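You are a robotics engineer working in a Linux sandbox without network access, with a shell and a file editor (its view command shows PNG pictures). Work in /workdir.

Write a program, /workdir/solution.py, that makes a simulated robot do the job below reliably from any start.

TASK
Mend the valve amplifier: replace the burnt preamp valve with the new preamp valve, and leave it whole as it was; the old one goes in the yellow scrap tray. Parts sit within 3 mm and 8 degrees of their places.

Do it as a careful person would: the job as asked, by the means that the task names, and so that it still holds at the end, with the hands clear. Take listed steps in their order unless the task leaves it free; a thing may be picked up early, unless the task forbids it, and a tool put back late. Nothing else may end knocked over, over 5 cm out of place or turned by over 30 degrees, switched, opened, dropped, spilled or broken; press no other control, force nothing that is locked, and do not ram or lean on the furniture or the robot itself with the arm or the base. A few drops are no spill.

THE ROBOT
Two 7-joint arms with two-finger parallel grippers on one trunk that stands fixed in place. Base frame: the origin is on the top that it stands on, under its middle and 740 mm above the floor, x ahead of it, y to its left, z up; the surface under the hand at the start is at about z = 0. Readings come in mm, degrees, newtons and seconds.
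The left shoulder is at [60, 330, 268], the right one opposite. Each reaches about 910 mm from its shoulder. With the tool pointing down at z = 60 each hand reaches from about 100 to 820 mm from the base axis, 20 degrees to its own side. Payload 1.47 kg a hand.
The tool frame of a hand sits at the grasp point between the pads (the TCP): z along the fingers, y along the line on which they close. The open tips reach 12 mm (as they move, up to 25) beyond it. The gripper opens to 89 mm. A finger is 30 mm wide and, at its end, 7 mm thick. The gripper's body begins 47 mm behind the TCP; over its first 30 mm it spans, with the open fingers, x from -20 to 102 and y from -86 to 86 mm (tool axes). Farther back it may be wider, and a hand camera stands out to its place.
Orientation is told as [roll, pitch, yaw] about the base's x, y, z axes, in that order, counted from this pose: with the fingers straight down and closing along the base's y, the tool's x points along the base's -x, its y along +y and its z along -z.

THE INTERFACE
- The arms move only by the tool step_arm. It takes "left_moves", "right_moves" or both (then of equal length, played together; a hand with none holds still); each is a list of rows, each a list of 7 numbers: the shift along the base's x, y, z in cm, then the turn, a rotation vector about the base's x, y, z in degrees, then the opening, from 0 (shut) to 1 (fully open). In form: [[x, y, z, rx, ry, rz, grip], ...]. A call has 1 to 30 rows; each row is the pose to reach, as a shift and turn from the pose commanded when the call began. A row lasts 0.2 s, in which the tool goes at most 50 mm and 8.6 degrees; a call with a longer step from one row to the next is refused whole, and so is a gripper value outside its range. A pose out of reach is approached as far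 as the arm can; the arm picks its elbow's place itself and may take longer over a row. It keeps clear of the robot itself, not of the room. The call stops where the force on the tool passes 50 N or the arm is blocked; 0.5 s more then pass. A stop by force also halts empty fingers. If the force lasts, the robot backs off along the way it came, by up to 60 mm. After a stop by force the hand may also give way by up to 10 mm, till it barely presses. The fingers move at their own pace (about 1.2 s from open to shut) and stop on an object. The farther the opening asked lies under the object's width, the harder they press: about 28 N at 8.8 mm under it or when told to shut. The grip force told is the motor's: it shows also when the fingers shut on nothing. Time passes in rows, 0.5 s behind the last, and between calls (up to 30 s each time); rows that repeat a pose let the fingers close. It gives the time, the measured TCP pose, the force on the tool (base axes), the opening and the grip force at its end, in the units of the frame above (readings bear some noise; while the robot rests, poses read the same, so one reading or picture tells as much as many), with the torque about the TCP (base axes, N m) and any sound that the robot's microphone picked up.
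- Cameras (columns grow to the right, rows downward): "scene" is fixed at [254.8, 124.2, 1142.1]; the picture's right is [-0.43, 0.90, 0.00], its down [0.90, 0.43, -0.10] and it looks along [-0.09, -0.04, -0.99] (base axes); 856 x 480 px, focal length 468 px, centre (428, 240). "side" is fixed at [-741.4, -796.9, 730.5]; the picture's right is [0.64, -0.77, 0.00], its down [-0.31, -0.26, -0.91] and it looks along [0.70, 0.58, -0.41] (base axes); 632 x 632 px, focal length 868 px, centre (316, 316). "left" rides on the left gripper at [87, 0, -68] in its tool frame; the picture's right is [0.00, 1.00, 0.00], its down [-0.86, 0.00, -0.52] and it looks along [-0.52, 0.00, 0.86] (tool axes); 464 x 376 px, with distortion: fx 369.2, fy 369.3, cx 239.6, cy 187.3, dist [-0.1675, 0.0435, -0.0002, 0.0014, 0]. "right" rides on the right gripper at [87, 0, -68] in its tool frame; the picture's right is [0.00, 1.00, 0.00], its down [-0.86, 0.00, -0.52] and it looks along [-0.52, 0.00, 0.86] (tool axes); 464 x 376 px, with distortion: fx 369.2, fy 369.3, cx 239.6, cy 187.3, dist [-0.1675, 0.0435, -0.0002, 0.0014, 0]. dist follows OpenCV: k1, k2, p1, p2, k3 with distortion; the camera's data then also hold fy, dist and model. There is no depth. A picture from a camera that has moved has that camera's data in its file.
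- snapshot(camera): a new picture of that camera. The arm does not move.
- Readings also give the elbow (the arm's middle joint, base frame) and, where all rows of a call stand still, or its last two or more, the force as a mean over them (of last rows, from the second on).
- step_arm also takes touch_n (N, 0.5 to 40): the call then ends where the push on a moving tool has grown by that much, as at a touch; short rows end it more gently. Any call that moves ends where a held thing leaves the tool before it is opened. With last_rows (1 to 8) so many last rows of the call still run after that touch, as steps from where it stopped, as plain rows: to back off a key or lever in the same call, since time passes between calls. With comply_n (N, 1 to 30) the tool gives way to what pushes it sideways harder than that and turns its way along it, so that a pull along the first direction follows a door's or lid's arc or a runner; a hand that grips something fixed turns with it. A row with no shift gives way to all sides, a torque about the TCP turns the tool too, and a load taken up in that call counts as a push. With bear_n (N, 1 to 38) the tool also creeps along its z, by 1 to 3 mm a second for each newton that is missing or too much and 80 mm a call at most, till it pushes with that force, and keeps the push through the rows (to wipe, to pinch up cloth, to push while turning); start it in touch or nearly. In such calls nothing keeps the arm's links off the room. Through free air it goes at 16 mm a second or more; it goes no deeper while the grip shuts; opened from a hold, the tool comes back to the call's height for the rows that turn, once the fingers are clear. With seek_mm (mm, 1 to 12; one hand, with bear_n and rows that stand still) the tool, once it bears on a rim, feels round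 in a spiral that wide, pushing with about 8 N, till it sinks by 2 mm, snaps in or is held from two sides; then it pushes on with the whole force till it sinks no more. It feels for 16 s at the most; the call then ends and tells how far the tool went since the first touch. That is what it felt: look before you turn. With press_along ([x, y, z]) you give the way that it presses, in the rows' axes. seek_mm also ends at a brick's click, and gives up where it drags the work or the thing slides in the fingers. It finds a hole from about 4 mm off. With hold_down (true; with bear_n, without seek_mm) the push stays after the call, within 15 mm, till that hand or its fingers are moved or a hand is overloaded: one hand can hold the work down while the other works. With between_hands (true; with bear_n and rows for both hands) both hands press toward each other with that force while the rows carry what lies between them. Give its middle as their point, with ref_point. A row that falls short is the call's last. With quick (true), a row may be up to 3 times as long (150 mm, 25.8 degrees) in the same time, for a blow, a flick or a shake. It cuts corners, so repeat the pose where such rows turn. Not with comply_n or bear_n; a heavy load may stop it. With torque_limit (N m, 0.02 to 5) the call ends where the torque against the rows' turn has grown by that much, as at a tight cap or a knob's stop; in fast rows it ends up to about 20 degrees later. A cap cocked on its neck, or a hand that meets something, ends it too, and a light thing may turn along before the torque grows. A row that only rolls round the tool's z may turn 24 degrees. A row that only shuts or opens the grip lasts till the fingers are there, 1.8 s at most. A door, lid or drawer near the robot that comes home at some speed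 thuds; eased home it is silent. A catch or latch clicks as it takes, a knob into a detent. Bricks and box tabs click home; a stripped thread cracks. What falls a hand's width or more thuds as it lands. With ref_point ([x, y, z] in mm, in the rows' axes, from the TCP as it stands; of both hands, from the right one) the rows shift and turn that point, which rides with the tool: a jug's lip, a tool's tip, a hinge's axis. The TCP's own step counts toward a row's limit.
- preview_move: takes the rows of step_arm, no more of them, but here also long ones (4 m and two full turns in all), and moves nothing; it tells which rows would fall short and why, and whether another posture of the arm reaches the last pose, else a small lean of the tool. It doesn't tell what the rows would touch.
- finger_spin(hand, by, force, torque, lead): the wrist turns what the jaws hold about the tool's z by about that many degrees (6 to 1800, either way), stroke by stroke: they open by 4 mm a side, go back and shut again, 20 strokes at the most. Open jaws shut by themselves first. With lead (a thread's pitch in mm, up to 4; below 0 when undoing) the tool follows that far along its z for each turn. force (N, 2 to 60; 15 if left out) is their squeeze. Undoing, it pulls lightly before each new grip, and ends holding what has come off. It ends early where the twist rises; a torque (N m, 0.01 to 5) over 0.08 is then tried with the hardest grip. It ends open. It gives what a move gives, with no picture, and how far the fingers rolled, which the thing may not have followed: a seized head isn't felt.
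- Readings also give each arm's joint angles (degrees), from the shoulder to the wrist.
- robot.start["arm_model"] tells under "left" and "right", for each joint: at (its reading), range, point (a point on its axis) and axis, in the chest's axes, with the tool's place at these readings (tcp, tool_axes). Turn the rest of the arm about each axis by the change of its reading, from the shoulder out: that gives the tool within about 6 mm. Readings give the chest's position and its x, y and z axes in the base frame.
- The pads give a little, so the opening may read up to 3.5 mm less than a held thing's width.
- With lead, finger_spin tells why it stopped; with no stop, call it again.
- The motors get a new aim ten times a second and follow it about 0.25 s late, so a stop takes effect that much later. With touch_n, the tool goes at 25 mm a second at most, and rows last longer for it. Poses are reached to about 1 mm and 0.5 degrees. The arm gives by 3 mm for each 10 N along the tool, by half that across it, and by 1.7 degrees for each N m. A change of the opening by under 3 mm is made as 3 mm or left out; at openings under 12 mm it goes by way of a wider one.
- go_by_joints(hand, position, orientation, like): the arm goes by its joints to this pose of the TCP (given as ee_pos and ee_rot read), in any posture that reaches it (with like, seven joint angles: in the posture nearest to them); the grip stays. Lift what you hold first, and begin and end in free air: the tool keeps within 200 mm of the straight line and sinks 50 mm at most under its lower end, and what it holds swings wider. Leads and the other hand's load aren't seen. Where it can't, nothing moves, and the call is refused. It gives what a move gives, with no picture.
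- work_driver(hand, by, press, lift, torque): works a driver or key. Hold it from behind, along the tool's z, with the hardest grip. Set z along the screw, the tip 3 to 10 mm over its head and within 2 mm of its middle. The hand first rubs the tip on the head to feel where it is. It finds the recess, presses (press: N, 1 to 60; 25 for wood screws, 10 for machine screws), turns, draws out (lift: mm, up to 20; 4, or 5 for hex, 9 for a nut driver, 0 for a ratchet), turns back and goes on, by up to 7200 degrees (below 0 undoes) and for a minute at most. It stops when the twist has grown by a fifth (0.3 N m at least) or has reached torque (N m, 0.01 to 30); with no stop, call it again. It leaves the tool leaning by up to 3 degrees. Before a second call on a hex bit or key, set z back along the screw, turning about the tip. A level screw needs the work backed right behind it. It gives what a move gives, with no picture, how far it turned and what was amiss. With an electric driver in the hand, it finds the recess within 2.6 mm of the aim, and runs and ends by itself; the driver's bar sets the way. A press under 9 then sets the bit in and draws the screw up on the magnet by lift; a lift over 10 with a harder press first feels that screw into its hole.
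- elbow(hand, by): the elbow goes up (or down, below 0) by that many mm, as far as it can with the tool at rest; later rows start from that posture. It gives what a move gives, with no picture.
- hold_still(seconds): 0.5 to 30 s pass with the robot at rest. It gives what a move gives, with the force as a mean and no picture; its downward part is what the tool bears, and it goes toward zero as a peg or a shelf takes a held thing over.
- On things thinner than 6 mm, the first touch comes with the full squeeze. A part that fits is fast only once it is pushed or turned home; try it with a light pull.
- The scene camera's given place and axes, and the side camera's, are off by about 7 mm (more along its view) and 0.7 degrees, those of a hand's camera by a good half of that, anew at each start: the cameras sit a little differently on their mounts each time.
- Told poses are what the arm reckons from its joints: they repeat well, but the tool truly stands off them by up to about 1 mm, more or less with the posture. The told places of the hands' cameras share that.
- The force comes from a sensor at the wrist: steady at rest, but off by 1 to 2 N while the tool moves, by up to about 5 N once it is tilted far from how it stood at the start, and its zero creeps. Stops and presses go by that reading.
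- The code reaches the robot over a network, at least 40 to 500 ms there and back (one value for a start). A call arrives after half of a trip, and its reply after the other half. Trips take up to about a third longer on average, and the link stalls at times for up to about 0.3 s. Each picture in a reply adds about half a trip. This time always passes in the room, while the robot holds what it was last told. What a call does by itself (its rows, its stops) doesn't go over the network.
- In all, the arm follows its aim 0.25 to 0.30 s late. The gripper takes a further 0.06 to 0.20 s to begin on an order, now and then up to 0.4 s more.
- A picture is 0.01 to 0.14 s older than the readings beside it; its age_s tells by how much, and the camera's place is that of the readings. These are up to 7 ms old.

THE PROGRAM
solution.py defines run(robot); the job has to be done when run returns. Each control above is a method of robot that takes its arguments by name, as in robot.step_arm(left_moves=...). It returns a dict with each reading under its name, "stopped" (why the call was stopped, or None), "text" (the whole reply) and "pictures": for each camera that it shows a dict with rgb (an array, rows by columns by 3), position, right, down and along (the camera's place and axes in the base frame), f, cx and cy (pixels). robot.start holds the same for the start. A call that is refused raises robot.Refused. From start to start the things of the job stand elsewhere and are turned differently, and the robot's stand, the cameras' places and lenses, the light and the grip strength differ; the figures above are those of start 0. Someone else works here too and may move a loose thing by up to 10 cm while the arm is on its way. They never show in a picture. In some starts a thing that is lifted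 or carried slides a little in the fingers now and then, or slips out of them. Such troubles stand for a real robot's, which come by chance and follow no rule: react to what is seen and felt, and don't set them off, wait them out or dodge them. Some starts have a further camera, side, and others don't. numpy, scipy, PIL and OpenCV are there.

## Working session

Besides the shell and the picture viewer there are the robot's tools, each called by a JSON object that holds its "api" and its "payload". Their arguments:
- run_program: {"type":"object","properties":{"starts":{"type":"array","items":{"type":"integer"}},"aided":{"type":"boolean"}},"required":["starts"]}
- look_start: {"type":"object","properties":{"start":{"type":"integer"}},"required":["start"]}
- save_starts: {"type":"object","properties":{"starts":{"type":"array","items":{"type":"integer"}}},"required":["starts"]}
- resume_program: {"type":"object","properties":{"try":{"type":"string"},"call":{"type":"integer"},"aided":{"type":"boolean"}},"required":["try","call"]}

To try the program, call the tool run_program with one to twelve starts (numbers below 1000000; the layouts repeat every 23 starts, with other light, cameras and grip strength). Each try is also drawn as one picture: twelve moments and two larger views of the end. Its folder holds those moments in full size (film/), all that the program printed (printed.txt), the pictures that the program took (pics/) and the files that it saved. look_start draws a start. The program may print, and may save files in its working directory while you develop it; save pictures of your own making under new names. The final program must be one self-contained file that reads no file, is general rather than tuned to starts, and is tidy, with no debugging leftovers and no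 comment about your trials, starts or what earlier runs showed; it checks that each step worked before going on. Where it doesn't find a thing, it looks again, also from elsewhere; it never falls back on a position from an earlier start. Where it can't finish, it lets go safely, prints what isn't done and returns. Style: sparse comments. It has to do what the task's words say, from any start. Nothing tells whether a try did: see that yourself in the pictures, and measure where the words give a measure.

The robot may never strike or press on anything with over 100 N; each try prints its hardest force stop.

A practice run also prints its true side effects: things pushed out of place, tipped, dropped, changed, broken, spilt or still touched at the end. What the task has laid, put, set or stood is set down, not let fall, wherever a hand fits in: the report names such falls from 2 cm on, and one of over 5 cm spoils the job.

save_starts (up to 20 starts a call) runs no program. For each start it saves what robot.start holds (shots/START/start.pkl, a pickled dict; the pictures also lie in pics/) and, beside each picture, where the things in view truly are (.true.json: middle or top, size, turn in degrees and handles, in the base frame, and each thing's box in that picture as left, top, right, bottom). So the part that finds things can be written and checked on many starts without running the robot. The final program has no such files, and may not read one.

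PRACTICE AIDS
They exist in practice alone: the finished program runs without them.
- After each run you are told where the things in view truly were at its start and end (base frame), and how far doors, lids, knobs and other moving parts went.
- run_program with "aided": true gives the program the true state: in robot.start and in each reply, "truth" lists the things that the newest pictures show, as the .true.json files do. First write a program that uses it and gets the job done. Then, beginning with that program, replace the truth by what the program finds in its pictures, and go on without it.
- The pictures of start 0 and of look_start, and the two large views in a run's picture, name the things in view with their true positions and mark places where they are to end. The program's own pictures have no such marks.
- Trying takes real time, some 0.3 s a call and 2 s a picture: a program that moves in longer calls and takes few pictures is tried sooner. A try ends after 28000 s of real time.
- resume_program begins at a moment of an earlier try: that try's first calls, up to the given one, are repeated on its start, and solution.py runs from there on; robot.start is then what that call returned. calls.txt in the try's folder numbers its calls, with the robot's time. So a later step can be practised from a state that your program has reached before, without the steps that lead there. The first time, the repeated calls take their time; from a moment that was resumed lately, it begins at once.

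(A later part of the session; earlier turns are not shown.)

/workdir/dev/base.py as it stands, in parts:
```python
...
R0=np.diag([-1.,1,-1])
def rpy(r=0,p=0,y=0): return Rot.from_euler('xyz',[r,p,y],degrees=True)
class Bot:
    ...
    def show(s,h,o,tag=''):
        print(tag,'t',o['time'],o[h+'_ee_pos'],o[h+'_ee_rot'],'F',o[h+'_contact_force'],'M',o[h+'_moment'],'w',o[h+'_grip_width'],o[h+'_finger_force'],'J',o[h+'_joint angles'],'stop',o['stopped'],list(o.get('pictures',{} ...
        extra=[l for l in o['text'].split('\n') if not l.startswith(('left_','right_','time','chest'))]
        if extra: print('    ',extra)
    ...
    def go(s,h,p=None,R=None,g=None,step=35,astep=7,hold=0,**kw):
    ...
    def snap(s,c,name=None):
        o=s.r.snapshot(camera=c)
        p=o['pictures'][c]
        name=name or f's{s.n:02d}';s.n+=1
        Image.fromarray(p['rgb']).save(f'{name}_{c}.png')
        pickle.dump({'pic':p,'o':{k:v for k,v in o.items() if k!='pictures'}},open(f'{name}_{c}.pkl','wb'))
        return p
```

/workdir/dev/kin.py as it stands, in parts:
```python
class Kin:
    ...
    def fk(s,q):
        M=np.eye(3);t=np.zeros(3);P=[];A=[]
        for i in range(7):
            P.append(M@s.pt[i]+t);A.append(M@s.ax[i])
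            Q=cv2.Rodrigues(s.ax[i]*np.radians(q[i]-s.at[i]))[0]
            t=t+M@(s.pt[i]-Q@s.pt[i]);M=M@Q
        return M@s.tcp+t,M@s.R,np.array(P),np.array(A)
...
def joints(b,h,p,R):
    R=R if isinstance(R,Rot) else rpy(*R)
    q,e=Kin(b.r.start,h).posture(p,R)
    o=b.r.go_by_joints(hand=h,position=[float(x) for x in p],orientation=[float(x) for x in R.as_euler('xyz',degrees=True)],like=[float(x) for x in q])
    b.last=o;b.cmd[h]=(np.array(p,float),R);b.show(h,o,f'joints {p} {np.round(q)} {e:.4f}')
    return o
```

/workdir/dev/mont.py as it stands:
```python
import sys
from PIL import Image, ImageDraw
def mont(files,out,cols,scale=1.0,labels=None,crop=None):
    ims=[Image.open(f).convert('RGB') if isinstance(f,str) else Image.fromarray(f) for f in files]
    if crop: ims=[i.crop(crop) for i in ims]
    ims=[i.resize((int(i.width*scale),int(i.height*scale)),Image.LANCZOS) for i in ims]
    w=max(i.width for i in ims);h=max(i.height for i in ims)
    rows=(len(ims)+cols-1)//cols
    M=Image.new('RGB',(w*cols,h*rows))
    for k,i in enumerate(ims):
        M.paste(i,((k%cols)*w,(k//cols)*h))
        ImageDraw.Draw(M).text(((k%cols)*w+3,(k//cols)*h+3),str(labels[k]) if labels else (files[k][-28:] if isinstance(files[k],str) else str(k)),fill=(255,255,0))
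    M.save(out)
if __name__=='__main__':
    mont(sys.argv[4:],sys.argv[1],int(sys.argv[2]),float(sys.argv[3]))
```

```bash
cd /workdir; cat > dev/cam.py <<'E'
import numpy as np, cv2, pickle, json
from PIL import Image
class Cam:
    def __init__(s,p):
        s.rgb=p.get('rgb'); s.o=np.array(p['position'],float)
        s.M=np.array([p['right'],p['down'],p['along']],float)
        s.K=np.array([[p['f'],0,p['cx']],[0,p.get('fy',p['f']),p['cy']],[0,0,1.]])
        s.d=np.array(p.get('dist',np.zeros(5)),float)
    def px(s,X):
        X=np.array(X,float).reshape(-1,3)
        return cv2.projectPoints((X-s.o)@s.M.T,np.zeros(3),np.zeros(3),s.K,s.d)[0].reshape(-1,2)
    def ray(s,uv):
        n=cv2.undistortPointsIter(np.array(uv,float).reshape(-1,1,2),s.K,s.d,None,None,(3,30,1e-7)).reshape(-1,2)
        r=np.c_[n,np.ones(len(n))]@s.M
        return r/np.linalg.norm(r,axis=1)[:,None]
    def hit(s,uv,z):
        r=s.ray(uv); return s.o+r*((z-s.o[2])/r[:,2])[:,None]
def load(f):
    if f.endswith('.pkl'): return Cam(pickle.load(open(f,'rb'))['pic'])
    p=json.load(open(f[:-4]+'.json')); p['rgb']=np.array(Image.open(f).convert('RGB')); return Cam(p)
def tri(obs):
    A=np.zeros((3,3));b=np.zeros(3)
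    for c,uv in obs:
        r=c.ray(uv)[0];P=np.eye(3)-np.outer(r,r);A+=P;b+=P@c.o
    return np.linalg.solve(A,b)
def ortho(c,z,x0,x1,y0,y1,s=2):
    xs=np.arange(x1,x0,-1/s);ys=np.arange(y1,y0,-1/s)
    X,Y=np.meshgrid(xs,ys,indexing='ij')
    uv=c.px(np.c_[X.ravel(),Y.ravel(),np.full(X.size,z)]).astype(np.float32).reshape(*X.shape,2)
    return cv2.remap(c.rgb,uv[...,0],uv[...,1],cv2.INTER_LINEAR)
E
python3 - <<'E'
import sys; sys.path.insert(0,'dev')
from cam import *
a=load('runs/003_start0/s07_left.pkl');b=load('runs/003_start0/s08_left.pkl');c=load('runs/003_start0/s09_right.pkl');d=load('runs/003_start0/s06_left.pkl')
A=lambda x,y:(a,[(x-649)/1.4-.15,y/1.4-.15]);B=lambda x,y:(b,[(x-1298)/1.4-.15,y/1.4-.15]);C=lambda x,y:(c,[x/1.4-.15,(y-526)/1.4-.15]);D=lambda x,y:(d,[x/1.4-.15,y/1.4-.15])
for n,o in dict(roofFL=[A(899,203),B(1532,289)],roofBL=[A(1078,203),B(1743,289),D(184,62)],footFL=[A(924,132),B(1565,181)],footBL=[A(1055,132),B(1712,181)],chFL=[A(904,35),B(1538,73)],chBL=[A(1197,41),B(1876,78),D(370,61)],can=[A(1121,347),B(1787,418),C(321,957),D(152,231)],peg=[A(989,117),B(1638,165)],roofFR=[A(927,500),C(494,910)],roofBR=[A(1045,500),C(372,909)],trafoTop=[A(1131,113),B(1798,175)],trafoTop2=[A(1165,265),B(1838,338)],plate=[A(872,303),B(1512,369)]).items():
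    print(n,tri(o).round(1))
E
```

```text
roofFL [103.4 108.  147.8]
roofBL [168.1 110.  149.7]
footFL [103.6 108.1  61.7]
footBL [169.4 109.5  65.1]
chFL [ 96.2 156.4  64.5]
chBL [238.4 156.4  58.1]
can [208.   11.6 113.5]
peg [136.5 117.   65.5]
roofFR [104.8 -70.  149.8]
roofBR [174.1 -71.8 148.6]
trafoTop [191.2 133.2 116.4]
trafoTop2 [216.6  65.7 121. ]
plate [74.3 23.1 92.2]
```

```bash
cd /workdir; cat > dev/e2.py <<'E'
def run(robot):
    b=Bot(robot)
    b.go('right',[380,-420,400],(0,0,-40))
    b.go('left',[300,60,400])
    joints(b,'left',[135,20,260],(0,0,90)); b.snap('left','a0')
    b.go('left',[135,20,205],g=.45); b.snap('left','a1')
    b.go('left',[135,20,180],touch_n=5); b.snap('left','a2')
    b.go('left',g=0); b.snap('left','a3')
    b.go('left',[135,20,200],step=3,hold=2); b.snap('left','a4')
    b.go('left',[135,20,290],step=15,hold=2)
    b.go('left',[280,150,290],step=25)
    b.go('left',[290,400,290],(0,0,90),step=25); b.snap('scene','a5')
    b.go('left',[290,400,135],step=25,hold=2)
    b.go('left',[290,400,110],touch_n=4,step=3); b.snap('left','a6')
    b.go('left',g=.5)
    b.go('left',[290,400,260]); b.snap('left','a7')
    b.go('left',[250,150,260])
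    b.go('left',[135,76,200],(0,0,90)); b.snap('left','a8')
    b.go('left',[135,76,180],(0,0,0)); b.snap('left','a9')
    b.go('left',[135,76,180],(0,0,50)); b.snap('left','b0')
    b.go('left',[135,76,180],(0,0,90))
    b.go('left',[135,76,112],step=10,touch_n=5); b.snap('left','b1')
    b.go('left',g=.2); b.snap('left','b2')
    b.go('left',[135,76,116],step=1,hold=2)
    b.go('left',[135,76,125],step=2,hold=2)
    b.go('left',[135,76,190],step=10,hold=2); b.snap('left','b3')
    b.go('left',[290,180,190],step=25)
    b.go('left',[290,180,65],step=20)
    b.go('left',[290,180,40],step=3,touch_n=3)
    b.go('left',g=.5)
    b.go('left',[290,180,190]); b.snap('left','b4')
    b.go('left',[135,76,190]); b.snap('left','b5')
    b.go('left',[135,76,160],(0,0,0)); b.snap('left','b6')
    b.go('left',[135,76,112],step=10,touch_n=5); b.snap('left','b7')
    b.snap('scene','b8'); b.snap('side','b8')
E
cat dev/base.py dev/kin.py dev/e2.py > solution.py
```

```text
(no output)
```

{"api": "run_program", "payload": {"starts": [0], "aided": true}}

```text
start 0: the program ran to its end; ended at 73 s after 52 calls; force stops 0; side effects: none; picture: runs/004_start0/film.png
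truly, at the start (base frame, mm): new preamp valve middle [107.0, -235.0, 39.0], turned -140.0 degrees; power valve middle [135.0, 20.0, 100.0], turned -90.0 degrees; rectifier valve middle [135.0, -36.0, 96.0], turned -90.0 degrees; valve shield middle [135.0, 76.0, 89.0], turned -90.0 degrees; valve cage middle [135.0, 20.0, 115.0], turned -90.0 degrees; yellow scrap tray top [265.0, -332.0, 4.0], turned 90.0 degrees; amplifier leaflet middle [458.0, 176.0, 133.0], turned -109.0 degrees; valve amplifier middle [158.0, 20.0, 59.0], turned -90.0 degrees; blue mini plug middle [374.0, -152.0, 5.0], turned 90.0 degrees; blue harness lead middle [449.0, -170.0, 2.0]; blue mini plug middle [374.0, -188.0, 5.0], turned 90.0 degrees; blue mini plug middle [374.0, -222.0, 5.0], turned 90.0 degrees; blue harness lead middle [449.0, -240.0, 2.0]; blue mini plug middle [374.0, -258.0, 5.0], turned 90.0 degrees
truly, at the end (base frame, mm): new preamp valve middle [107.0, -235.0, 39.0], turned -140.0 degrees; power valve middle [135.0, 20.0, 100.0], turned -90.0 degrees; rectifier valve middle [135.0, -36.0, 96.0], turned -90.0 degrees; valve shield middle [290.0, 180.0, 29.0], turned -90.0 degrees; valve cage middle [290.0, 400.0, 55.0], turned -90.0 degrees; burnt preamp valve middle [135.0, 76.0, 89.0], turned -90.0 degrees; yellow scrap tray top [265.0, -332.0, 4.0], turned 90.0 degrees; valve amplifier middle [158.0, 20.0, 59.0], turned -90.0 degrees; spare valve board middle [111.0, -202.0, 11.0], turned -77.0 degrees; amplifier leaflet middle [458.0, 176.0, 133.0], turned -109.0 degrees; blue mini plug middle [374.0, -152.0, 5.0], turned 90.0 degrees; blue mini plug middle [374.0, -188.0, 5.0], turned 90.0 degrees; blue mini plug middle [374.0, -222.0, 5.0], turned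 90.0 degrees; blue mini plug middle [374.0, -328.0, 5.0], turned 90.0 degrees; blue harness lead middle [449.0, -170.0, 2.0]; blue mini plug middle [374.0, -292.0, 5.0], turned 90.0 degrees
0.02, 0.0] w 26.1 21.4 J [74.0, -40.8, -0.4, 157.9, -0.4, 62.8, -16.2] stop None []
     ["left joints allow a turn about the tool's z of: [220.0, -260.0]"]
go [290. 180. 190.] t 57.8 [290.4, 180.1, 190.2] [0.0, 0.0, 89.9] F [0.2, -0.2, -0.1] M [0.03, 0.02, 0.0] w 26.1 21.2 J [58.4, -41.3, -23.2, 155.8, -16.8, 64.1, -42.0] stop None []
     ["left joints allow a turn about the tool's z of: [190.0, -290.0]"]
go [290. 180.  65.] t 59.8 [289.9, 180.5, 65.1] [-0.1, 0.0, 90.0] F [0.2, 0.0, 0.1] M [0.0, 0.02, 0.0] w 26.1 21.3 J [59.4, -22.0, -31.1, 167.1, -20.5, 33.6, -42.6] stop None []
     ["left joints allow a turn about the tool's z of: [160.0, -270.0]"]
go [290. 180.  40.] t 61.7 [290.0, 180.1, 51.7] [-0.1, 0.0, 89.9] F [-0.2, 0.0, 0.7] M [0.03, 0.02, 0.0] w 26.1 21.6 J [60.1, -18.3, -31.9, 167.5, -19.8, 29.6, -43.3] stop stopped in row 7 (left hand): the force on the tool changed by as much as was asked; the commanded pose now lies on the row's line, as far along as the tool got []
     ["left joints allow a turn about the tool's z of: [160.0, -270.0]", "stopped in row 7 (left hand): the force on the tool changed by as much as was asked; the commanded pose now lies on the row's line, as far along as the tool got"]
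go [290.  180.1  51.7] t 62.9 [290.1, 180.1, 51.7] [-0.1, 0.0, 89.9] F [0.1, -0.1, 0.0] M [0.01, 0.01, 0.0] w 44.9 0.0 J [60.1, -18.3, -32.0, 167.5, -19.7, 29.6, -43.3] stop None []
     ["left joints allow a turn about the tool's z of: [160.0, -270.0]"]
go [290. 180. 190.] t 64.3 [288.8, 180.2, 190.1] [-0.2, 0.1, 89.9] F [-0.3, -0.2, 0.4] M [0.03, -0.04, -0.01] w 44.9 0.0 J [57.4, -41.6, -22.2, 156.2, -16.3, 63.9, -42.4] stop None []
     ["left joints allow a turn about the tool's z of: [190.0, -290.0]"]
go [135.  76. 190.] t 66.3 [134.6, 75.7, 190.1] [-0.2, -0.1, 89.9] F [0.3, -0.3, 0.7] M [0.02, 0.03, -0.01] w 44.9 0.1 J [73.0, -40.6, 0.8, 157.8, 0.3, 62.8, -16.7] stop None []
     ["left joints allow a turn about the tool's z of: [220.0, -260.0]"]
go [135.  76. 160.] t 69.7 [134.9, 75.4, 159.6] [0.1, 0.0, -0.1] F [0.0, -0.2, 0.2] M [0.03, -0.01, 0.0] w 44.9 0.0 J [93.1, -39.8, -19.4, 161.1, -14.6, 58.1, -94.3] stop None []
     ["left joints allow a turn about the tool's z of: [130.0, -340.0]"]
go [135.  76. 112.] t 72.4 [135.2, 75.7, 112.0] [0.1, -0.1, 0.0] F [0.0, 0.0, 0.2] M [0.0, -0.01, 0.0] w 44.9 0.0 J [92.5, -33.2, -21.2, 165.9, -15.9, 46.7, -94.4] stop None []
     ["left joints allow a turn about the tool's z of: [120.0, -330.0]"]
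```

```bash
cd /workdir; grep -v "joints allow" runs/004_start0/printed.txt | cut -c1-200 | head -24; python3 dev/mont.py /tmp/a.png 4 1 runs/004_start0/{a0,a2,a3,a7,a8,a9,b0,b1,b2,b5,b6,b7}_left.png; ls runs/004_start0/film
```

```text
go [ 380. -420.  400.] t 2.0 [379.7, -419.9, 400.1] [-0.3, 0.1, -39.9] F [-0.3, 0.0, 0.0] M [0.01, -0.06, 0.0] w 88.9 0.0 J [49.4, -40.3, -39.8, 111.9, -25.0, 100.4, -127.9] stop None []
go [300.  60. 400.] t 3.4 [299.8, 60.9, 399.8] [-0.2, -0.2, 0.0] F [0.2, -0.2, 0.0] M [0.03, 0.03, 0.0] w 88.9 0.0 J [24.4, -22.7, 18.0, 109.7, 6.8, 91.6, -138.7] stop None []
joints [135, 20, 260] [ 76. -31.   0. 140.  -0.  71. -14.] 0.0000 t 6.6 [134.6, 19.7, 260.3] [0.1, -0.1, 90.2] F [-0.1, -0.1, 0.2] M [0.02, -0.02, 0.0] w 88.9 0.1 J [74.3, -30.9, 1.7, 140.0, 1.0, 71.0
go [135.  20. 205.] t 8.4 [135.2, 20.3, 205.0] [0.1, 0.0, 90.1] F [0.1, -0.1, 0.0] M [0.02, 0.03, 0.0] w 40.2 0.1 J [73.8, -28.7, 2.3, 147.7, 1.4, 61.0, -14.7] stop None []
go [135.  20. 180.] t 10.2 [135.3, 20.2, 179.3] [0.1, 0.0, 90.1] F [0.1, 0.0, 0.2] M [0.01, 0.01, 0.0] w 40.2 0.0 J [73.6, -26.6, 2.6, 150.6, 1.5, 56.1, -14.8] stop None []
go [135.  20. 180.] t 12.0 [135.2, 20.1, 179.5] [0.1, 0.0, 90.1] F [-0.5, -0.2, 0.1] M [0.04, 0.02, 0.0] w 12.1 28.1 J [73.6, -26.7, 2.6, 150.6, 1.5, 56.1, -14.8] stop None []
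go [135.  20. 200.] t 14.7 [134.9, 19.8, 200.1] [0.1, 0.0, 90.1] F [0.1, -0.2, -3.1] M [0.03, 0.02, 0.0] w 12.1 28.0 J [73.4, -28.2, 2.7, 148.2, 1.6, 60.1, -14.9] stop None []
go [135.  20. 290.] t 17.1 [134.7, 20.2, 289.8] [0.1, 0.0, 90.1] F [0.0, -0.1, -3.1] M [0.02, -0.01, 0.0] w 12.1 27.4 J [74.1, -31.5, 1.8, 135.7, 1.1, 75.9, -14.5] stop None []
go [280. 150. 290.] t 19.2 [280.5, 150.1, 290.0] [0.1, 0.0, 90.1] F [0.0, -0.3, -2.9] M [0.05, -0.01, 0.0] w 12.1 27.6 J [63.8, -41.2, -18.1, 139.9, -11.9, 80.1, -37.8] stop None []
go [290. 400. 290.] t 22.0 [290.1, 400.2, 289.8] [0.1, 0.1, 90.2] F [0.0, 0.0, -2.9] M [0.0, 0.0, 0.0] w 12.1 28.0 J [47.0, -67.8, -35.9, 142.3, -33.2, 99.2, -64.1] stop None []
go [290. 400. 135.] t 24.9 [289.8, 399.5, 135.2] [0.1, 0.0, 90.1] F [0.2, -0.1, -2.9] M [0.02, 0.03, 0.0] w 12.1 28.0 J [41.5, -71.4, -56.2, 163.4, -52.8, 81.1, -62.2] stop None []
go [290. 400. 110.] t 26.7 [290.1, 400.0, 123.5] [0.1, 0.0, 90.2] F [0.0, -0.2, -2.8] M [0.03, 0.01, 0.0] w 12.1 27.6 J [41.1, -70.5, -58.5, 164.5, -54.9, 79.1, -62.2] stop stopped in row 6 (left hand
go [290.1 400.  123.5] t 28.4 [290.2, 399.9, 123.5] [0.1, 0.0, 90.1] F [0.1, -0.2, -0.1] M [0.02, 0.02, 0.0] w 44.5 0.1 J [41.1, -70.4, -58.5, 164.5, -54.9, 79.1, -62.2] stop None []
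go [290. 400. 260.] t 29.8 [289.6, 400.0, 259.4] [0.0, -0.1, 90.1] F [0.2, 0.2, -0.1] M [-0.02, 0.03, 0.0] w 44.5 0.1 J [45.7, -69.7, -38.3, 147.4, -35.9, 96.0, -63.9] stop None []
go [250. 150. 260.] t 33.0 [250.0, 150.3, 259.5] [0.1, 0.0, 90.1] F [0.1, -0.1, 0.0] M [0.02, 0.02, 0.0] w 44.5 0.0 J [64.7, -46.0, -16.2, 147.8, -11.7, 77.3, -33.9] stop None []
go [135.  76. 200.] t 34.7 [135.0, 77.1, 200.2] [-0.1, -0.3, 89.6] F [-0.1, -0.2, 0.0] M [0.03, -0.02, 0.0] w 44.9 0.0 J [73.4, -41.3, 0.2, 156.5, -0.1, 65.1, -16.8] stop None []
go [135.  76. 180.] t 38.1 [134.9, 76.9, 179.5] [-0.1, -0.1, -0.2] F [0.0, -0.3, 0.1] M [0.05, -0.01, 0.0] w 44.5 0.1 J [94.2, -42.6, -19.5, 159.0, -14.9, 62.6, -93.6] stop None []
go [135.  76. 180.] t 40.7 [135.2, 76.5, 180.2] [0.0, -0.2, 49.8] F [0.0, -0.1, 0.1] M [0.02, -0.01, 0.0] w 44.9 0.0 J [83.4, -40.5, -9.3, 159.0, -7.1, 61.3, -50.5] stop None []
go [135.  76. 180.] t 42.7 [135.2, 76.7, 179.7] [-0.2, 0.1, 89.9] F [0.1, 0.2, -0.2] M [-0.01, 0.01, 0.0] w 44.9 0.0 J [73.7, -40.2, -0.2, 159.4, -0.3, 60.7, -16.3] stop None []
go [135.  76. 112.] t 46.8 [135.3, 75.9, 112.2] [-0.1, 0.0, 89.9] F [0.1, -0.3, 0.0] M [0.04, 0.02, 0.0] w 44.5 0.0 J [74.5, -31.6, -1.0, 166.4, -0.9, 45.1, -15.9] stop None []
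go [135.  76. 112.] t 49.0 [135.0, 76.0, 112.1] [-0.1, 0.0, 89.9] F [-0.1, -0.1, 0.2] M [0.04, 0.01, 0.0] w 26.1 21.7 J [74.5, -31.6, -1.0, 166.4, -0.9, 45.2, -15.8] stop None []
go [135.  76. 116.] t 51.0 [134.9, 75.9, 115.9] [-0.1, 0.0, 89.9] F [0.3, 0.1, 0.0] M [-0.01, 0.04, 0.0] w 26.1 22.0 J [74.5, -32.3, -1.0, 166.1, -0.8, 46.2, -15.9] stop None []
go [135.  76. 125.] t 53.0 [134.9, 76.1, 125.1] [-0.1, 0.0, 89.9] F [0.2, 0.0, -0.2] M [0.01, 0.02, 0.0] w 26.1 21.4 J [74.4, -33.7, -0.9, 165.2, -0.8, 48.5, -15.9] stop None []
go [135.  76. 190.] t 55.4 [135.0, 76.1, 189.9] [-0.1, 0.0, 89.9] F [0.2, -0.2, -0.3] M [0.03, 0.02, 0.0] w 26.1 21.4 J [74.0, -40.8, -0.4, 157.9, -0.4, 62.8, -16.2] stop None []
00_0s.png
01_7s.png
02_17s.png
03_22s.png
04_28s.png
05_35s.png
06_47s.png
07_53s.png
08_60s.png
09_66s.png
10_73s.png
11_73s.png
```

View /tmp/a.png

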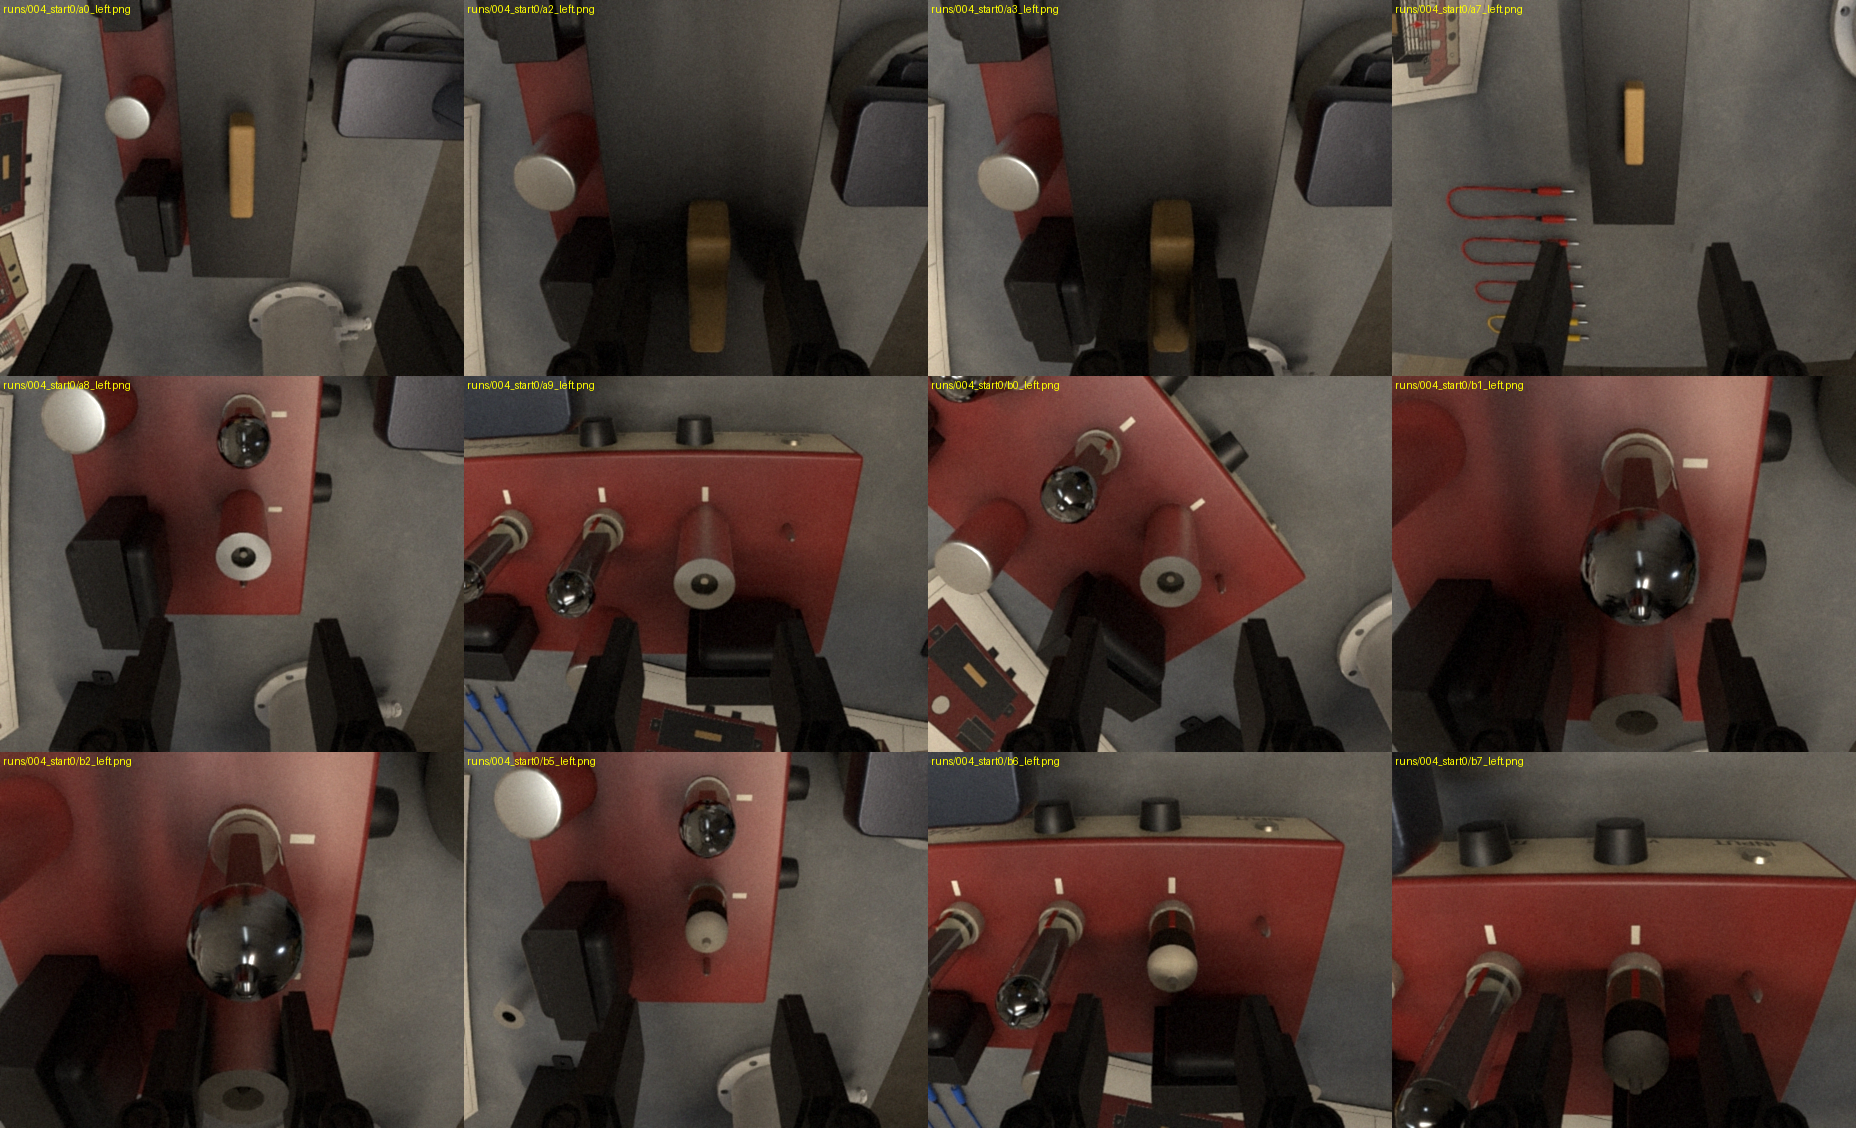

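```bash
cd /workdir; tail -4 runs/004_start0/calls.txt; sed -i "s/if not l.startswith(('left_','right_','time','chest'))/if not l.startswith(('left_','right_','time','chest','left joints allow','right joints allow'))/" dev/base.py; cat > dev/e3.py <<'E'
def run(robot):
    if 'arm_model' not in robot.start: robot.start['arm_model']=ARM
    b=Bot(robot)
    b.go('left',[135,76,110],(0,0,0))
    b.go('left',g=0.1); b.snap('left','a0')
    for z in (112,114,116,118,120,123,126):
        b.go('left',[135,76,z],step=1,hold=2)
    b.go('left',[135,76,190],step=10,hold=2); b.snap('left','a1')
    b.go('left',[270,-100,200],step=25)
    b.go('right',[290,-290,170],(0,0,-10))
    joints(b,'right',[330,-200,230],(40,0,-90)) if 0 else None
    b.go('right',[290,-290,190],(0,0,70)); b.snap('right','a2')
    b.go('right',[285,-240,190],(0,-25,70)); b.snap('right','a3')
    b.go('left',[270,-100,200],(0,0,90)); b.snap('right','a4')
    b.go('right',[400,-520,400],(0,0,-40))
    b.go('left',[265,-332,150],(0,0,90),step=25); b.snap('left','a5')
    b.go('left',[265,-332,60],step=20)
    b.go('left',[265,-332,40],step=3,touch_n=2)
    b.go('left',g=.4)
    b.go('left',[265,-332,170]); b.snap('left','a6')
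    b.go('left',[180,-150,200],(0,0,0));b.snap('left','a7')
    b.go('left',[107,-200,130],(0,0,0));b.snap('left','a8')
    b.go('left',[107,-235,110],(0,0,0));b.snap('left','a9')
    b.go('left',[107,-235,110],(0,0,-45));b.snap('left','b0')
    b.go('left',[107,-200,110],(0,0,-60));b.snap('left','b1')
    b.go('left',[107,-235,110],(0,0,-10))
    b.go('left',[150,-150,190],(0,0,0))
    b.go('left',[135,76,190],(0,0,0)); b.snap('left','b2')
    b.go('left',[135,76,130],(0,0,0)); b.snap('left','b3')
    b.snap('scene','b8'); b.snap('side','b8')
E
python3 -c "
import pickle
print('ARM=',pickle.load(open('shots/0/start.pkl','rb'))['arm_model'])" > dev/arm.py
cat dev/base.py dev/kin.py dev/arm.py dev/e3.py > solution.py
```

```text
49 72.4 s step_arm
50 72.5 s snapshot
51 72.7 s snapshot
52 73.1 s snapshot
```

{"api": "resume_program", "payload": {"try": "004_start0", "call": 52, "aided": true}}

```text
start 0: the program ran to its end; ended at 133 s after 46 calls; force stops 0; side effects: none; picture: runs/005_start0/film.png
truly, at the start (base frame, mm): new preamp valve middle [107.0, -235.0, 39.0], turned -140.0 degrees; power valve middle [135.0, 20.0, 100.0], turned -90.0 degrees; rectifier valve middle [135.0, -36.0, 96.0], turned -90.0 degrees; valve shield middle [135.0, 76.0, 89.0], turned -90.0 degrees; valve cage middle [135.0, 20.0, 115.0], turned -90.0 degrees; yellow scrap tray top [265.0, -332.0, 4.0], turned 90.0 degrees; amplifier leaflet middle [458.0, 176.0, 133.0], turned -109.0 degrees; valve amplifier middle [158.0, 20.0, 59.0], turned -90.0 degrees; blue mini plug middle [374.0, -152.0, 5.0], turned 90.0 degrees; blue harness lead middle [449.0, -170.0, 2.0]; blue mini plug middle [374.0, -188.0, 5.0], turned 90.0 degrees; blue mini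 plug middle [374.0, -222.0, 5.0], turned 90.0 degrees; blue harness lead middle [449.0, -240.0, 2.0]; blue mini plug middle [374.0, -258.0, 5.0], turned 90.0 degrees
truly, at the end (base frame, mm): new preamp valve middle [107.0, -235.0, 39.0], turned -140.0 degrees; power valve middle [135.0, 20.0, 100.0], turned -90.0 degrees; rectifier valve middle [135.0, -36.0, 96.0], turned -90.0 degrees; valve shield middle [290.0, 180.0, 29.0], turned -90.0 degrees; valve cage middle [290.0, 400.0, 55.0], turned -90.0 degrees; burnt preamp valve middle [265.0, -332.0, 31.0], turned 0.0 degrees; yellow scrap tray top [265.0, -332.0, 4.0], turned 90.0 degrees; valve amplifier middle [158.0, 20.0, 59.0], turned -90.0 degrees; amplifier leaflet middle [458.0, 176.0, 133.0], turned -109.0 degrees; spare valve board middle [111.0, -202.0, 11.0], turned -77.0 degrees; blue mini plug middle [374.0, -152.0, 5.0], turned 90.0 degrees; blue mini plug middle [374.0, -188.0, 5.0], turned 90.0 degrees; blue mini plug middle [374.0, -222.0, 5.0], turned 90.0 degrees; blue harness lead middle [449.0, -170.0, 2.0]
's line, as far along as the tool got"]
go [ 264.9 -332.2   52.3] t 112.2 [264.9, -332.1, 52.1] [-0.1, -0.2, 89.8] F [-0.1, -0.2, 0.1] M [0.03, -0.02, 0.0] w 35.5 0.1 J [83.5, 59.6, -20.2, 57.7, 18.9, 65.7, -25.3] stop None []
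go [ 265. -332.  170.] t 114.4 [265.0, -332.1, 168.9] [-0.1, -0.2, 89.8] F [0.0, -0.2, 0.1] M [0.02, -0.01, 0.0] w 35.9 0.1 J [81.2, 55.0, -19.5, 46.0, 15.9, 81.2, -23.1] stop None []
go [ 180. -150.  200.] t 120.1 [180.5, -149.7, 199.5] [-0.1, 0.2, 0.3] F [0.1, -0.2, -0.1] M [0.02, 0.01, -0.01] w 35.5 0.0 J [5.9, 64.9, 101.1, 109.0, -62.6, 91.3, -62.0] stop None []
go [ 107. -200.  130.] t 121.7 [106.8, -200.0, 129.5] [0.0, 0.1, 0.3] F [-0.3, 0.1, 0.3] M [-0.02, -0.04, 0.0] w 35.5 0.0 J [21.2, 67.4, 90.3, 105.3, -67.9, 84.4, -54.2] stop None []
go [ 107. -235.  110.] t 122.7 [106.8, -212.2, 122.3] [0.0, 0.2, 0.3] F [0.0, -0.1, 0.2] M [0.01, 0.0, -0.01] w 35.5 0.0 J [23.5, 67.9, 88.6, 102.7, -68.5, 83.8, -54.9] stop None []
     ['left hand out of reach, approached as far as the arm can: row 1 (row 1: the arm would meet the other arm; short by 6.0 mm and 0.0 degrees)']
go [ 107. -235.  110.] t 123.8 [107.1, -212.1, 122.5] [-0.1, 0.2, 0.3] F [0.0, 0.0, 0.2] M [0.01, 0.0, 0.0] w 35.5 0.0 J [23.4, 67.9, 88.6, 102.8, -68.5, 83.8, -54.9] stop None []
     ['left hand out of reach, approached as far as the arm can: row 1 (row 1: the arm would meet the other arm; short by 0.0 mm and 6.0 degrees)']
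go [ 107. -200.  110.] t 125.2 [107.0, -176.9, 122.5] [-0.4, 0.1, -14.8] F [-0.1, -0.1, 0.3] M [0.0, -0.02, 0.01] w 35.5 0.0 J [16.8, 69.1, 92.3, 111.4, -69.7, 84.2, -67.2] stop None []
go [ 107. -235.  110.] t 127.6 [107.6, -209.0, 122.6] [0.1, 0.0, 30.9] F [0.2, 0.0, 0.2] M [0.0, 0.02, 0.0] w 35.9 0.0 J [23.0, 65.1, 87.0, 103.7, -66.2, 81.6, -24.9] stop None []
     ['left hand out of reach, approached as far as the arm can: row 8 (row 8: the arm would meet the other arm; short by 3.0 mm and 4.0 degrees)']
go [ 150. -150.  190.] t 129.0 [149.9, -123.6, 202.4] [0.1, 0.4, 40.6] F [-0.1, 0.2, 0.0] M [-0.01, -0.02, 0.0] w 35.5 0.0 J [1.3, 59.8, 102.7, 116.4, -57.4, 86.6, -19.2] stop None []
go [135.  76. 190.] t 131.0 [134.9, 101.8, 203.0] [0.0, 0.3, 40.6] F [-0.2, -0.4, 0.2] M [0.05, -0.03, 0.0] w 35.9 0.0 J [-38.5, 81.3, 132.0, 154.5, -47.9, 98.2, -16.8] stop None []
go [135.  76. 130.] t 132.2 [135.1, 101.7, 142.8] [0.1, 0.1, 40.7] F [0.0, -0.1, 0.3] M [0.02, -0.01, -0.01] w 35.9 0.1 J [-41.8, 82.7, 121.7, 161.4, -57.5, 92.5, -16.9] stop None []
```

```bash
cd /workdir; cut -c1-190 runs/005_start0/printed.txt | head -22; python3 dev/mont.py /tmp/a.png 4 1 runs/005_start0/{a1_left,a2_right,a3_right,a4_right,a5_left,a6_left,a7_left,a8_left,b0_left,b1_left,b2_left,b3_left}.png
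```

```text
go [135.  76. 110.] t 74.0 [135.0, 76.1, 109.8] [0.1, 0.0, 0.0] F [0.2, -0.1, 0.0] M [0.01, 0.02, 0.0] w 44.9 0.0 J [92.4, -32.9, -21.3, 166.1, -16.0, 46.2, -94.5] stop None []
go [135.  76. 110.] t 75.5 [135.0, 76.0, 109.9] [0.1, 0.0, 0.0] F [0.2, -0.5, 0.2] M [0.0, 0.04, 0.0] w 21.1 27.4 J [92.4, -32.9, -21.3, 166.1, -16.0, 46.2, -94.5] stop None []
go [135.  76. 112.] t 77.2 [135.0, 76.1, 109.9] [0.0, -0.1, 0.0] F [0.9, -2.5, -5.2] M [-0.1, -0.01, 0.0] w 21.1 27.8 J [92.4, -33.0, -21.3, 166.2, -16.0, 46.1, -94.4] stop None []
go [135.  76. 114.] t 78.5 [134.8, 76.0, 111.5] [-0.1, -0.1, 0.0] F [1.1, -3.2, -7.0] M [-0.15, -0.05, 0.0] w 21.1 27.8 J [92.3, -33.4, -21.2, 166.1, -16.0, 46.4, -94.4] stop None []
go [135.  76. 116.] t 79.9 [134.9, 75.9, 116.5] [0.1, -0.1, 0.0] F [0.2, -0.3, 1.2] M [-0.02, 0.02, 0.0] w 21.1 27.9 J [92.4, -34.0, -20.9, 165.5, -15.8, 47.9, -94.5] stop None []
     ['heard: pop']
go [135.  76. 118.] t 81.3 [135.0, 75.8, 117.8] [0.1, 0.0, 0.0] F [0.0, -0.2, 0.0] M [0.02, 0.0, -0.01] w 21.1 27.8 J [92.4, -34.2, -20.9, 165.4, -15.7, 48.3, -94.5] stop None []
go [135.  76. 120.] t 82.7 [135.0, 75.8, 119.8] [0.1, 0.0, 0.0] F [0.0, -0.1, 0.0] M [0.01, -0.01, -0.01] w 21.1 27.6 J [92.4, -34.5, -20.8, 165.2, -15.6, 48.7, -94.5] stop None []
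go [135.  76. 123.] t 84.3 [135.0, 76.3, 123.1] [0.1, 0.0, 0.0] F [-0.2, 0.0, -0.2] M [0.01, -0.03, -0.01] w 21.1 27.6 J [92.3, -35.1, -20.6, 165.0, -15.5, 49.6, -94.5] stop None []
go [135.  76. 126.] t 85.8 [135.3, 75.7, 126.7] [0.1, 0.0, 0.0] F [-0.3, -0.1, -0.1] M [0.01, -0.04, -0.01] w 21.1 28.2 J [92.3, -35.5, -20.4, 164.6, -15.4, 50.4, -94.5] stop None []
go [135.  76. 190.] t 88.2 [135.1, 75.7, 190.2] [0.1, 0.0, 0.0] F [-0.1, -0.2, 0.0] M [0.03, -0.03, -0.01] w 21.1 28.0 J [93.6, -42.6, -18.4, 157.4, -13.8, 64.5, -94.1] stop None []
go [ 270. -100.  200.] t 90.8 [270.6, -100.8, 200.0] [-0.1, -0.2, 0.0] F [0.2, -0.2, -0.2] M [0.03, 0.02, -0.01] w 21.1 27.9 J [94.6, 3.9, -31.3, 117.8, 2.3, 58.8, -117.7] stop None []
go [ 290. -290.  170.] t 93.2 [289.4, -289.7, 170.3] [0.3, -0.1, -9.9] F [-0.3, -0.2, 0.1] M [0.03, -0.07, 0.0] w 88.9 0.1 J [50.6, -59.8, -37.6, 163.1, -33.2, 73.3, -130.2] stop None []
go [ 290. -290.  190.] t 96.2 [290.5, -289.5, 190.3] [0.3, -0.2, 70.1] F [-0.1, -0.6, -0.6] M [0.07, -0.03, 0.01] w 88.9 0.0 J [96.5, -102.9, -49.2, 154.1, -56.9, 118.4, -175.5] stop None []
go [ 285. -240.  190.] t 97.5 [287.5, -263.0, 191.0] [0.0, -12.7, 70.0] F [-0.2, 0.1, 0.5] M [-0.04, -0.06, -0.01] w 88.9 0.0 J [94.9, -115.7, -48.4, 159.3, -60.2, 115.5, -175.5] stop None [
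     ['right hand out of reach, approached as far as the arm can: row 3 (row 3: joint 2, 7 at its end (1 is at the shoulder); short by 11.0 mm and 6.0 degrees)']
go [ 270. -100.  200.] t 101.0 [270.4, -100.7, 200.1] [-0.1, -0.2, 89.9] F [-0.1, 0.0, 0.0] M [0.0, -0.02, -0.01] w 21.1 27.4 J [93.2, 4.0, -29.8, 117.5, 2.1, 59.1, -27.7] stop None []
go [ 400. -520.  400.] t 105.0 [402.8, -543.1, 401.3] [0.0, 12.3, -40.2] F [0.0, 0.2, -0.3] M [-0.05, -0.03, 0.0] w 88.9 0.0 J [86.8, -59.7, -57.7, 83.4, -46.6, 128.7, -124.8] stop None []
go [ 265. -332.  150.] t 107.7 [265.2, -332.2, 150.0] [-0.1, -0.2, 89.8] F [0.1, 0.0, -0.2] M [-0.01, 0.01, -0.01] w 21.1 27.9 J [81.9, 55.0, -19.9, 49.2, 16.4, 78.1, -23.6] stop None []
go [ 265. -332.   60.] t 109.5 [265.1, -332.4, 60.7] [-0.1, -0.1, 89.8] F [0.2, -0.2, 0.3] M [0.03, 0.02, 0.0] w 21.1 27.7 J [83.6, 59.0, -20.5, 57.5, 18.9, 66.5, -25.3] stop None []
go [ 265. -332.   40.] t 111.1 [264.9, -332.2, 52.3] [-0.1, -0.2, 89.8] F [-0.1, -0.1, 0.7] M [0.01, -0.03, 0.0] w 21.1 28.0 J [83.5, 59.6, -20.1, 57.7, 18.8, 65.7, -25.3] stop stopped in ro
     ["stopped in row 5 (left hand): the force on the tool changed by as much as was asked; the commanded pose now lies on the row's line, as far along as the tool got"]
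```

View /tmp/a.png

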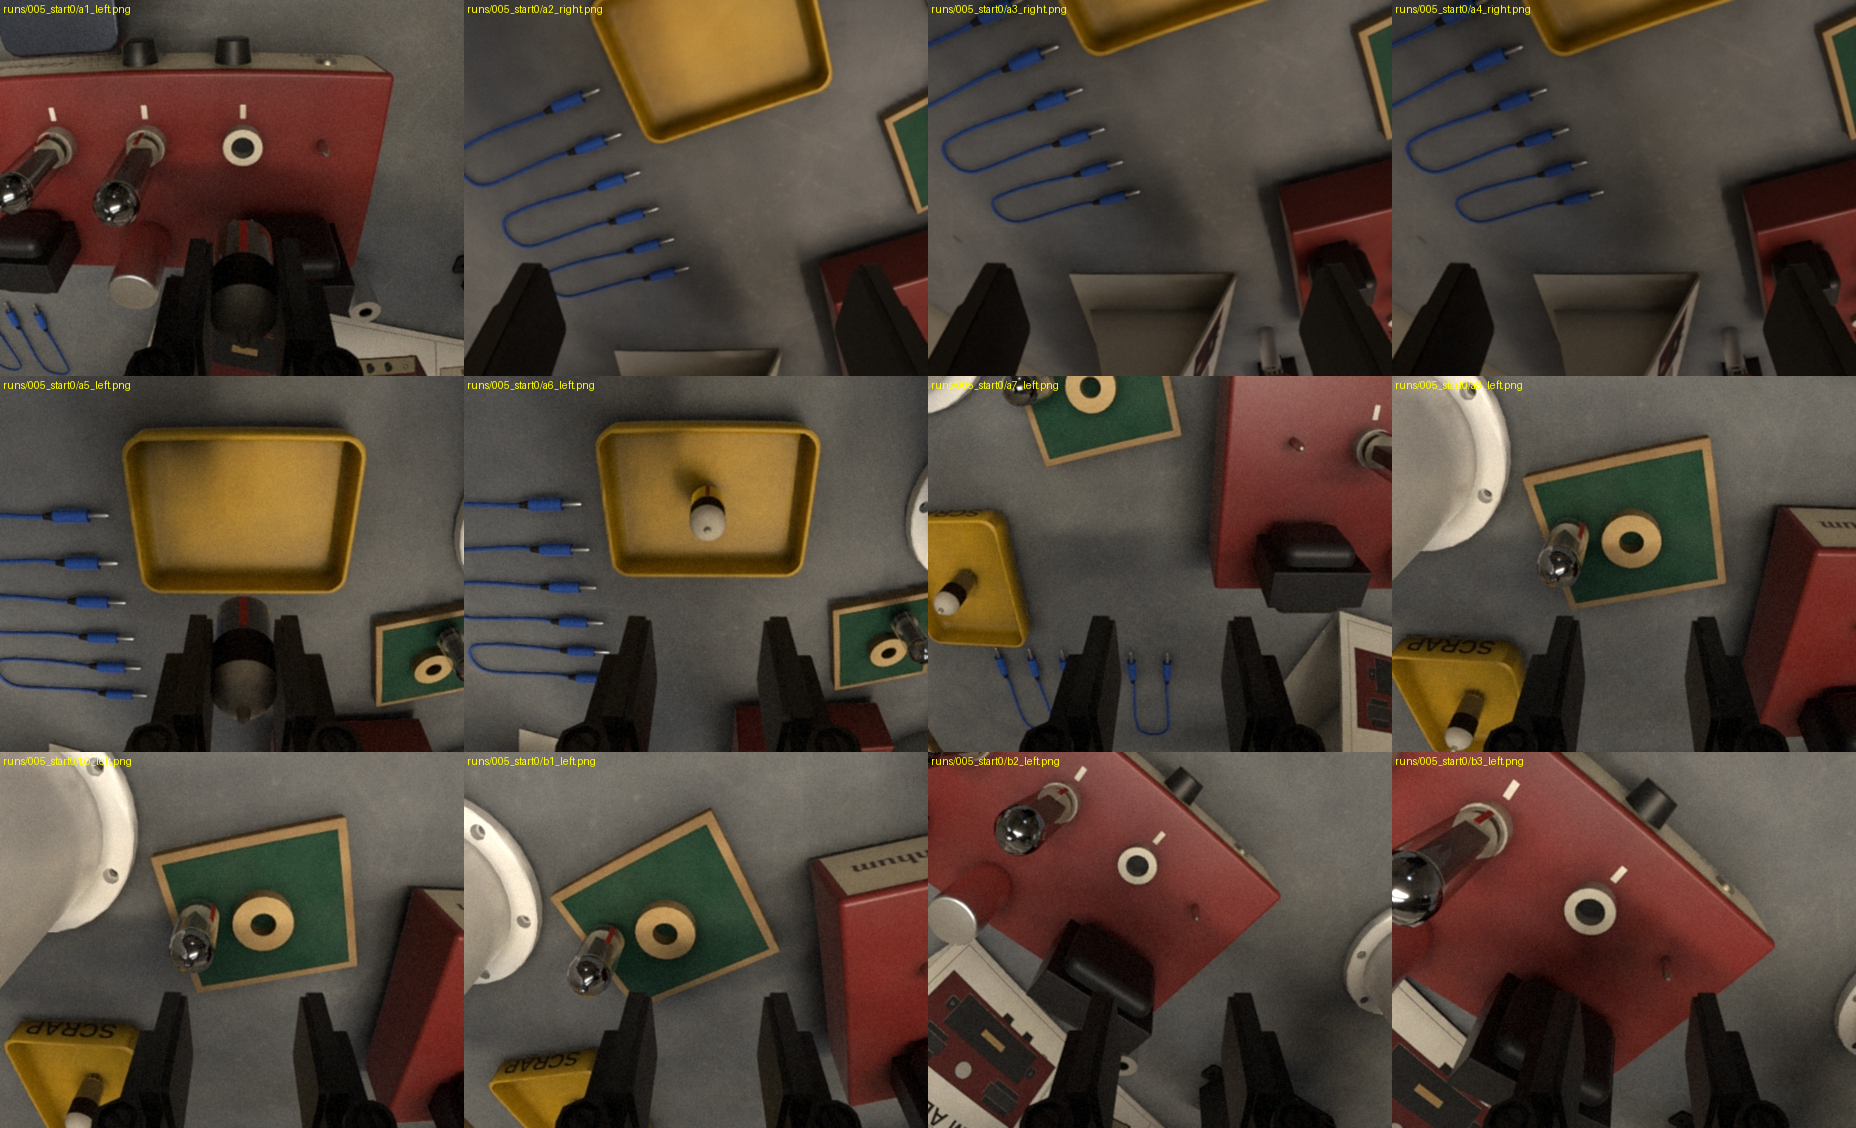

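```bash
cd /workdir; cat > dev/e4.py <<'E'
def byq(b,h,q):
    x,M,_,_=Kin(b.r.start,h).fk(np.array(q,float))
    R=Rot.from_matrix(M@R0)
    o=b.r.go_by_joints(hand=h,position=[float(v) for v in x],orientation=[float(v) for v in R.as_euler('xyz',degrees=True)],like=[float(v) for v in q])
    b.last=o;b.cmd[h]=(x,R);b.show(h,o,f'byq {q}')
def prev(b,h,p,R,g=.45,full=False):
    p0,Q0=b.cmd[h]
    rv=(R*Q0.inv()).as_rotvec(degrees=True)
    o=b.r.preview_move(**{h+'_moves':[[*map(float,(np.array(p)-p0)/10),*map(float,rv),g]]})
    if full: print(o)
    return o['text']
def run(robot):
    b=Bot(robot)
    byq(b,'right',[100,-35,-100,95,0,100,-90])
    byq(b,'right',[150,-15,-168,90,0,105,-90])
    b.go('left',[280,0,400],g=.45)
    joints(b,'left',[170,-130,300],(0,0,150))
    joints(b,'left',[130,-180,250],(0,0,240))
    b.snap('left','a0');b.snap('scene','a0')
    print(prev(b,'left',[107,-235,65],rpy(0,0,244),full=True))
    for dyaw in (0,-20,20,-40,40,-60,60,-90):
        for d in (95,105,115,125,135):
            u=np.radians(64)
            print(dyaw,d,prev(b,'left',[60+d*np.cos(u),-330+d*np.sin(u),55],rpy(0,0,244+dyaw))[:260])
E
cat dev/base.py dev/kin.py dev/e4.py > solution.py
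```

```text
(no output)
```

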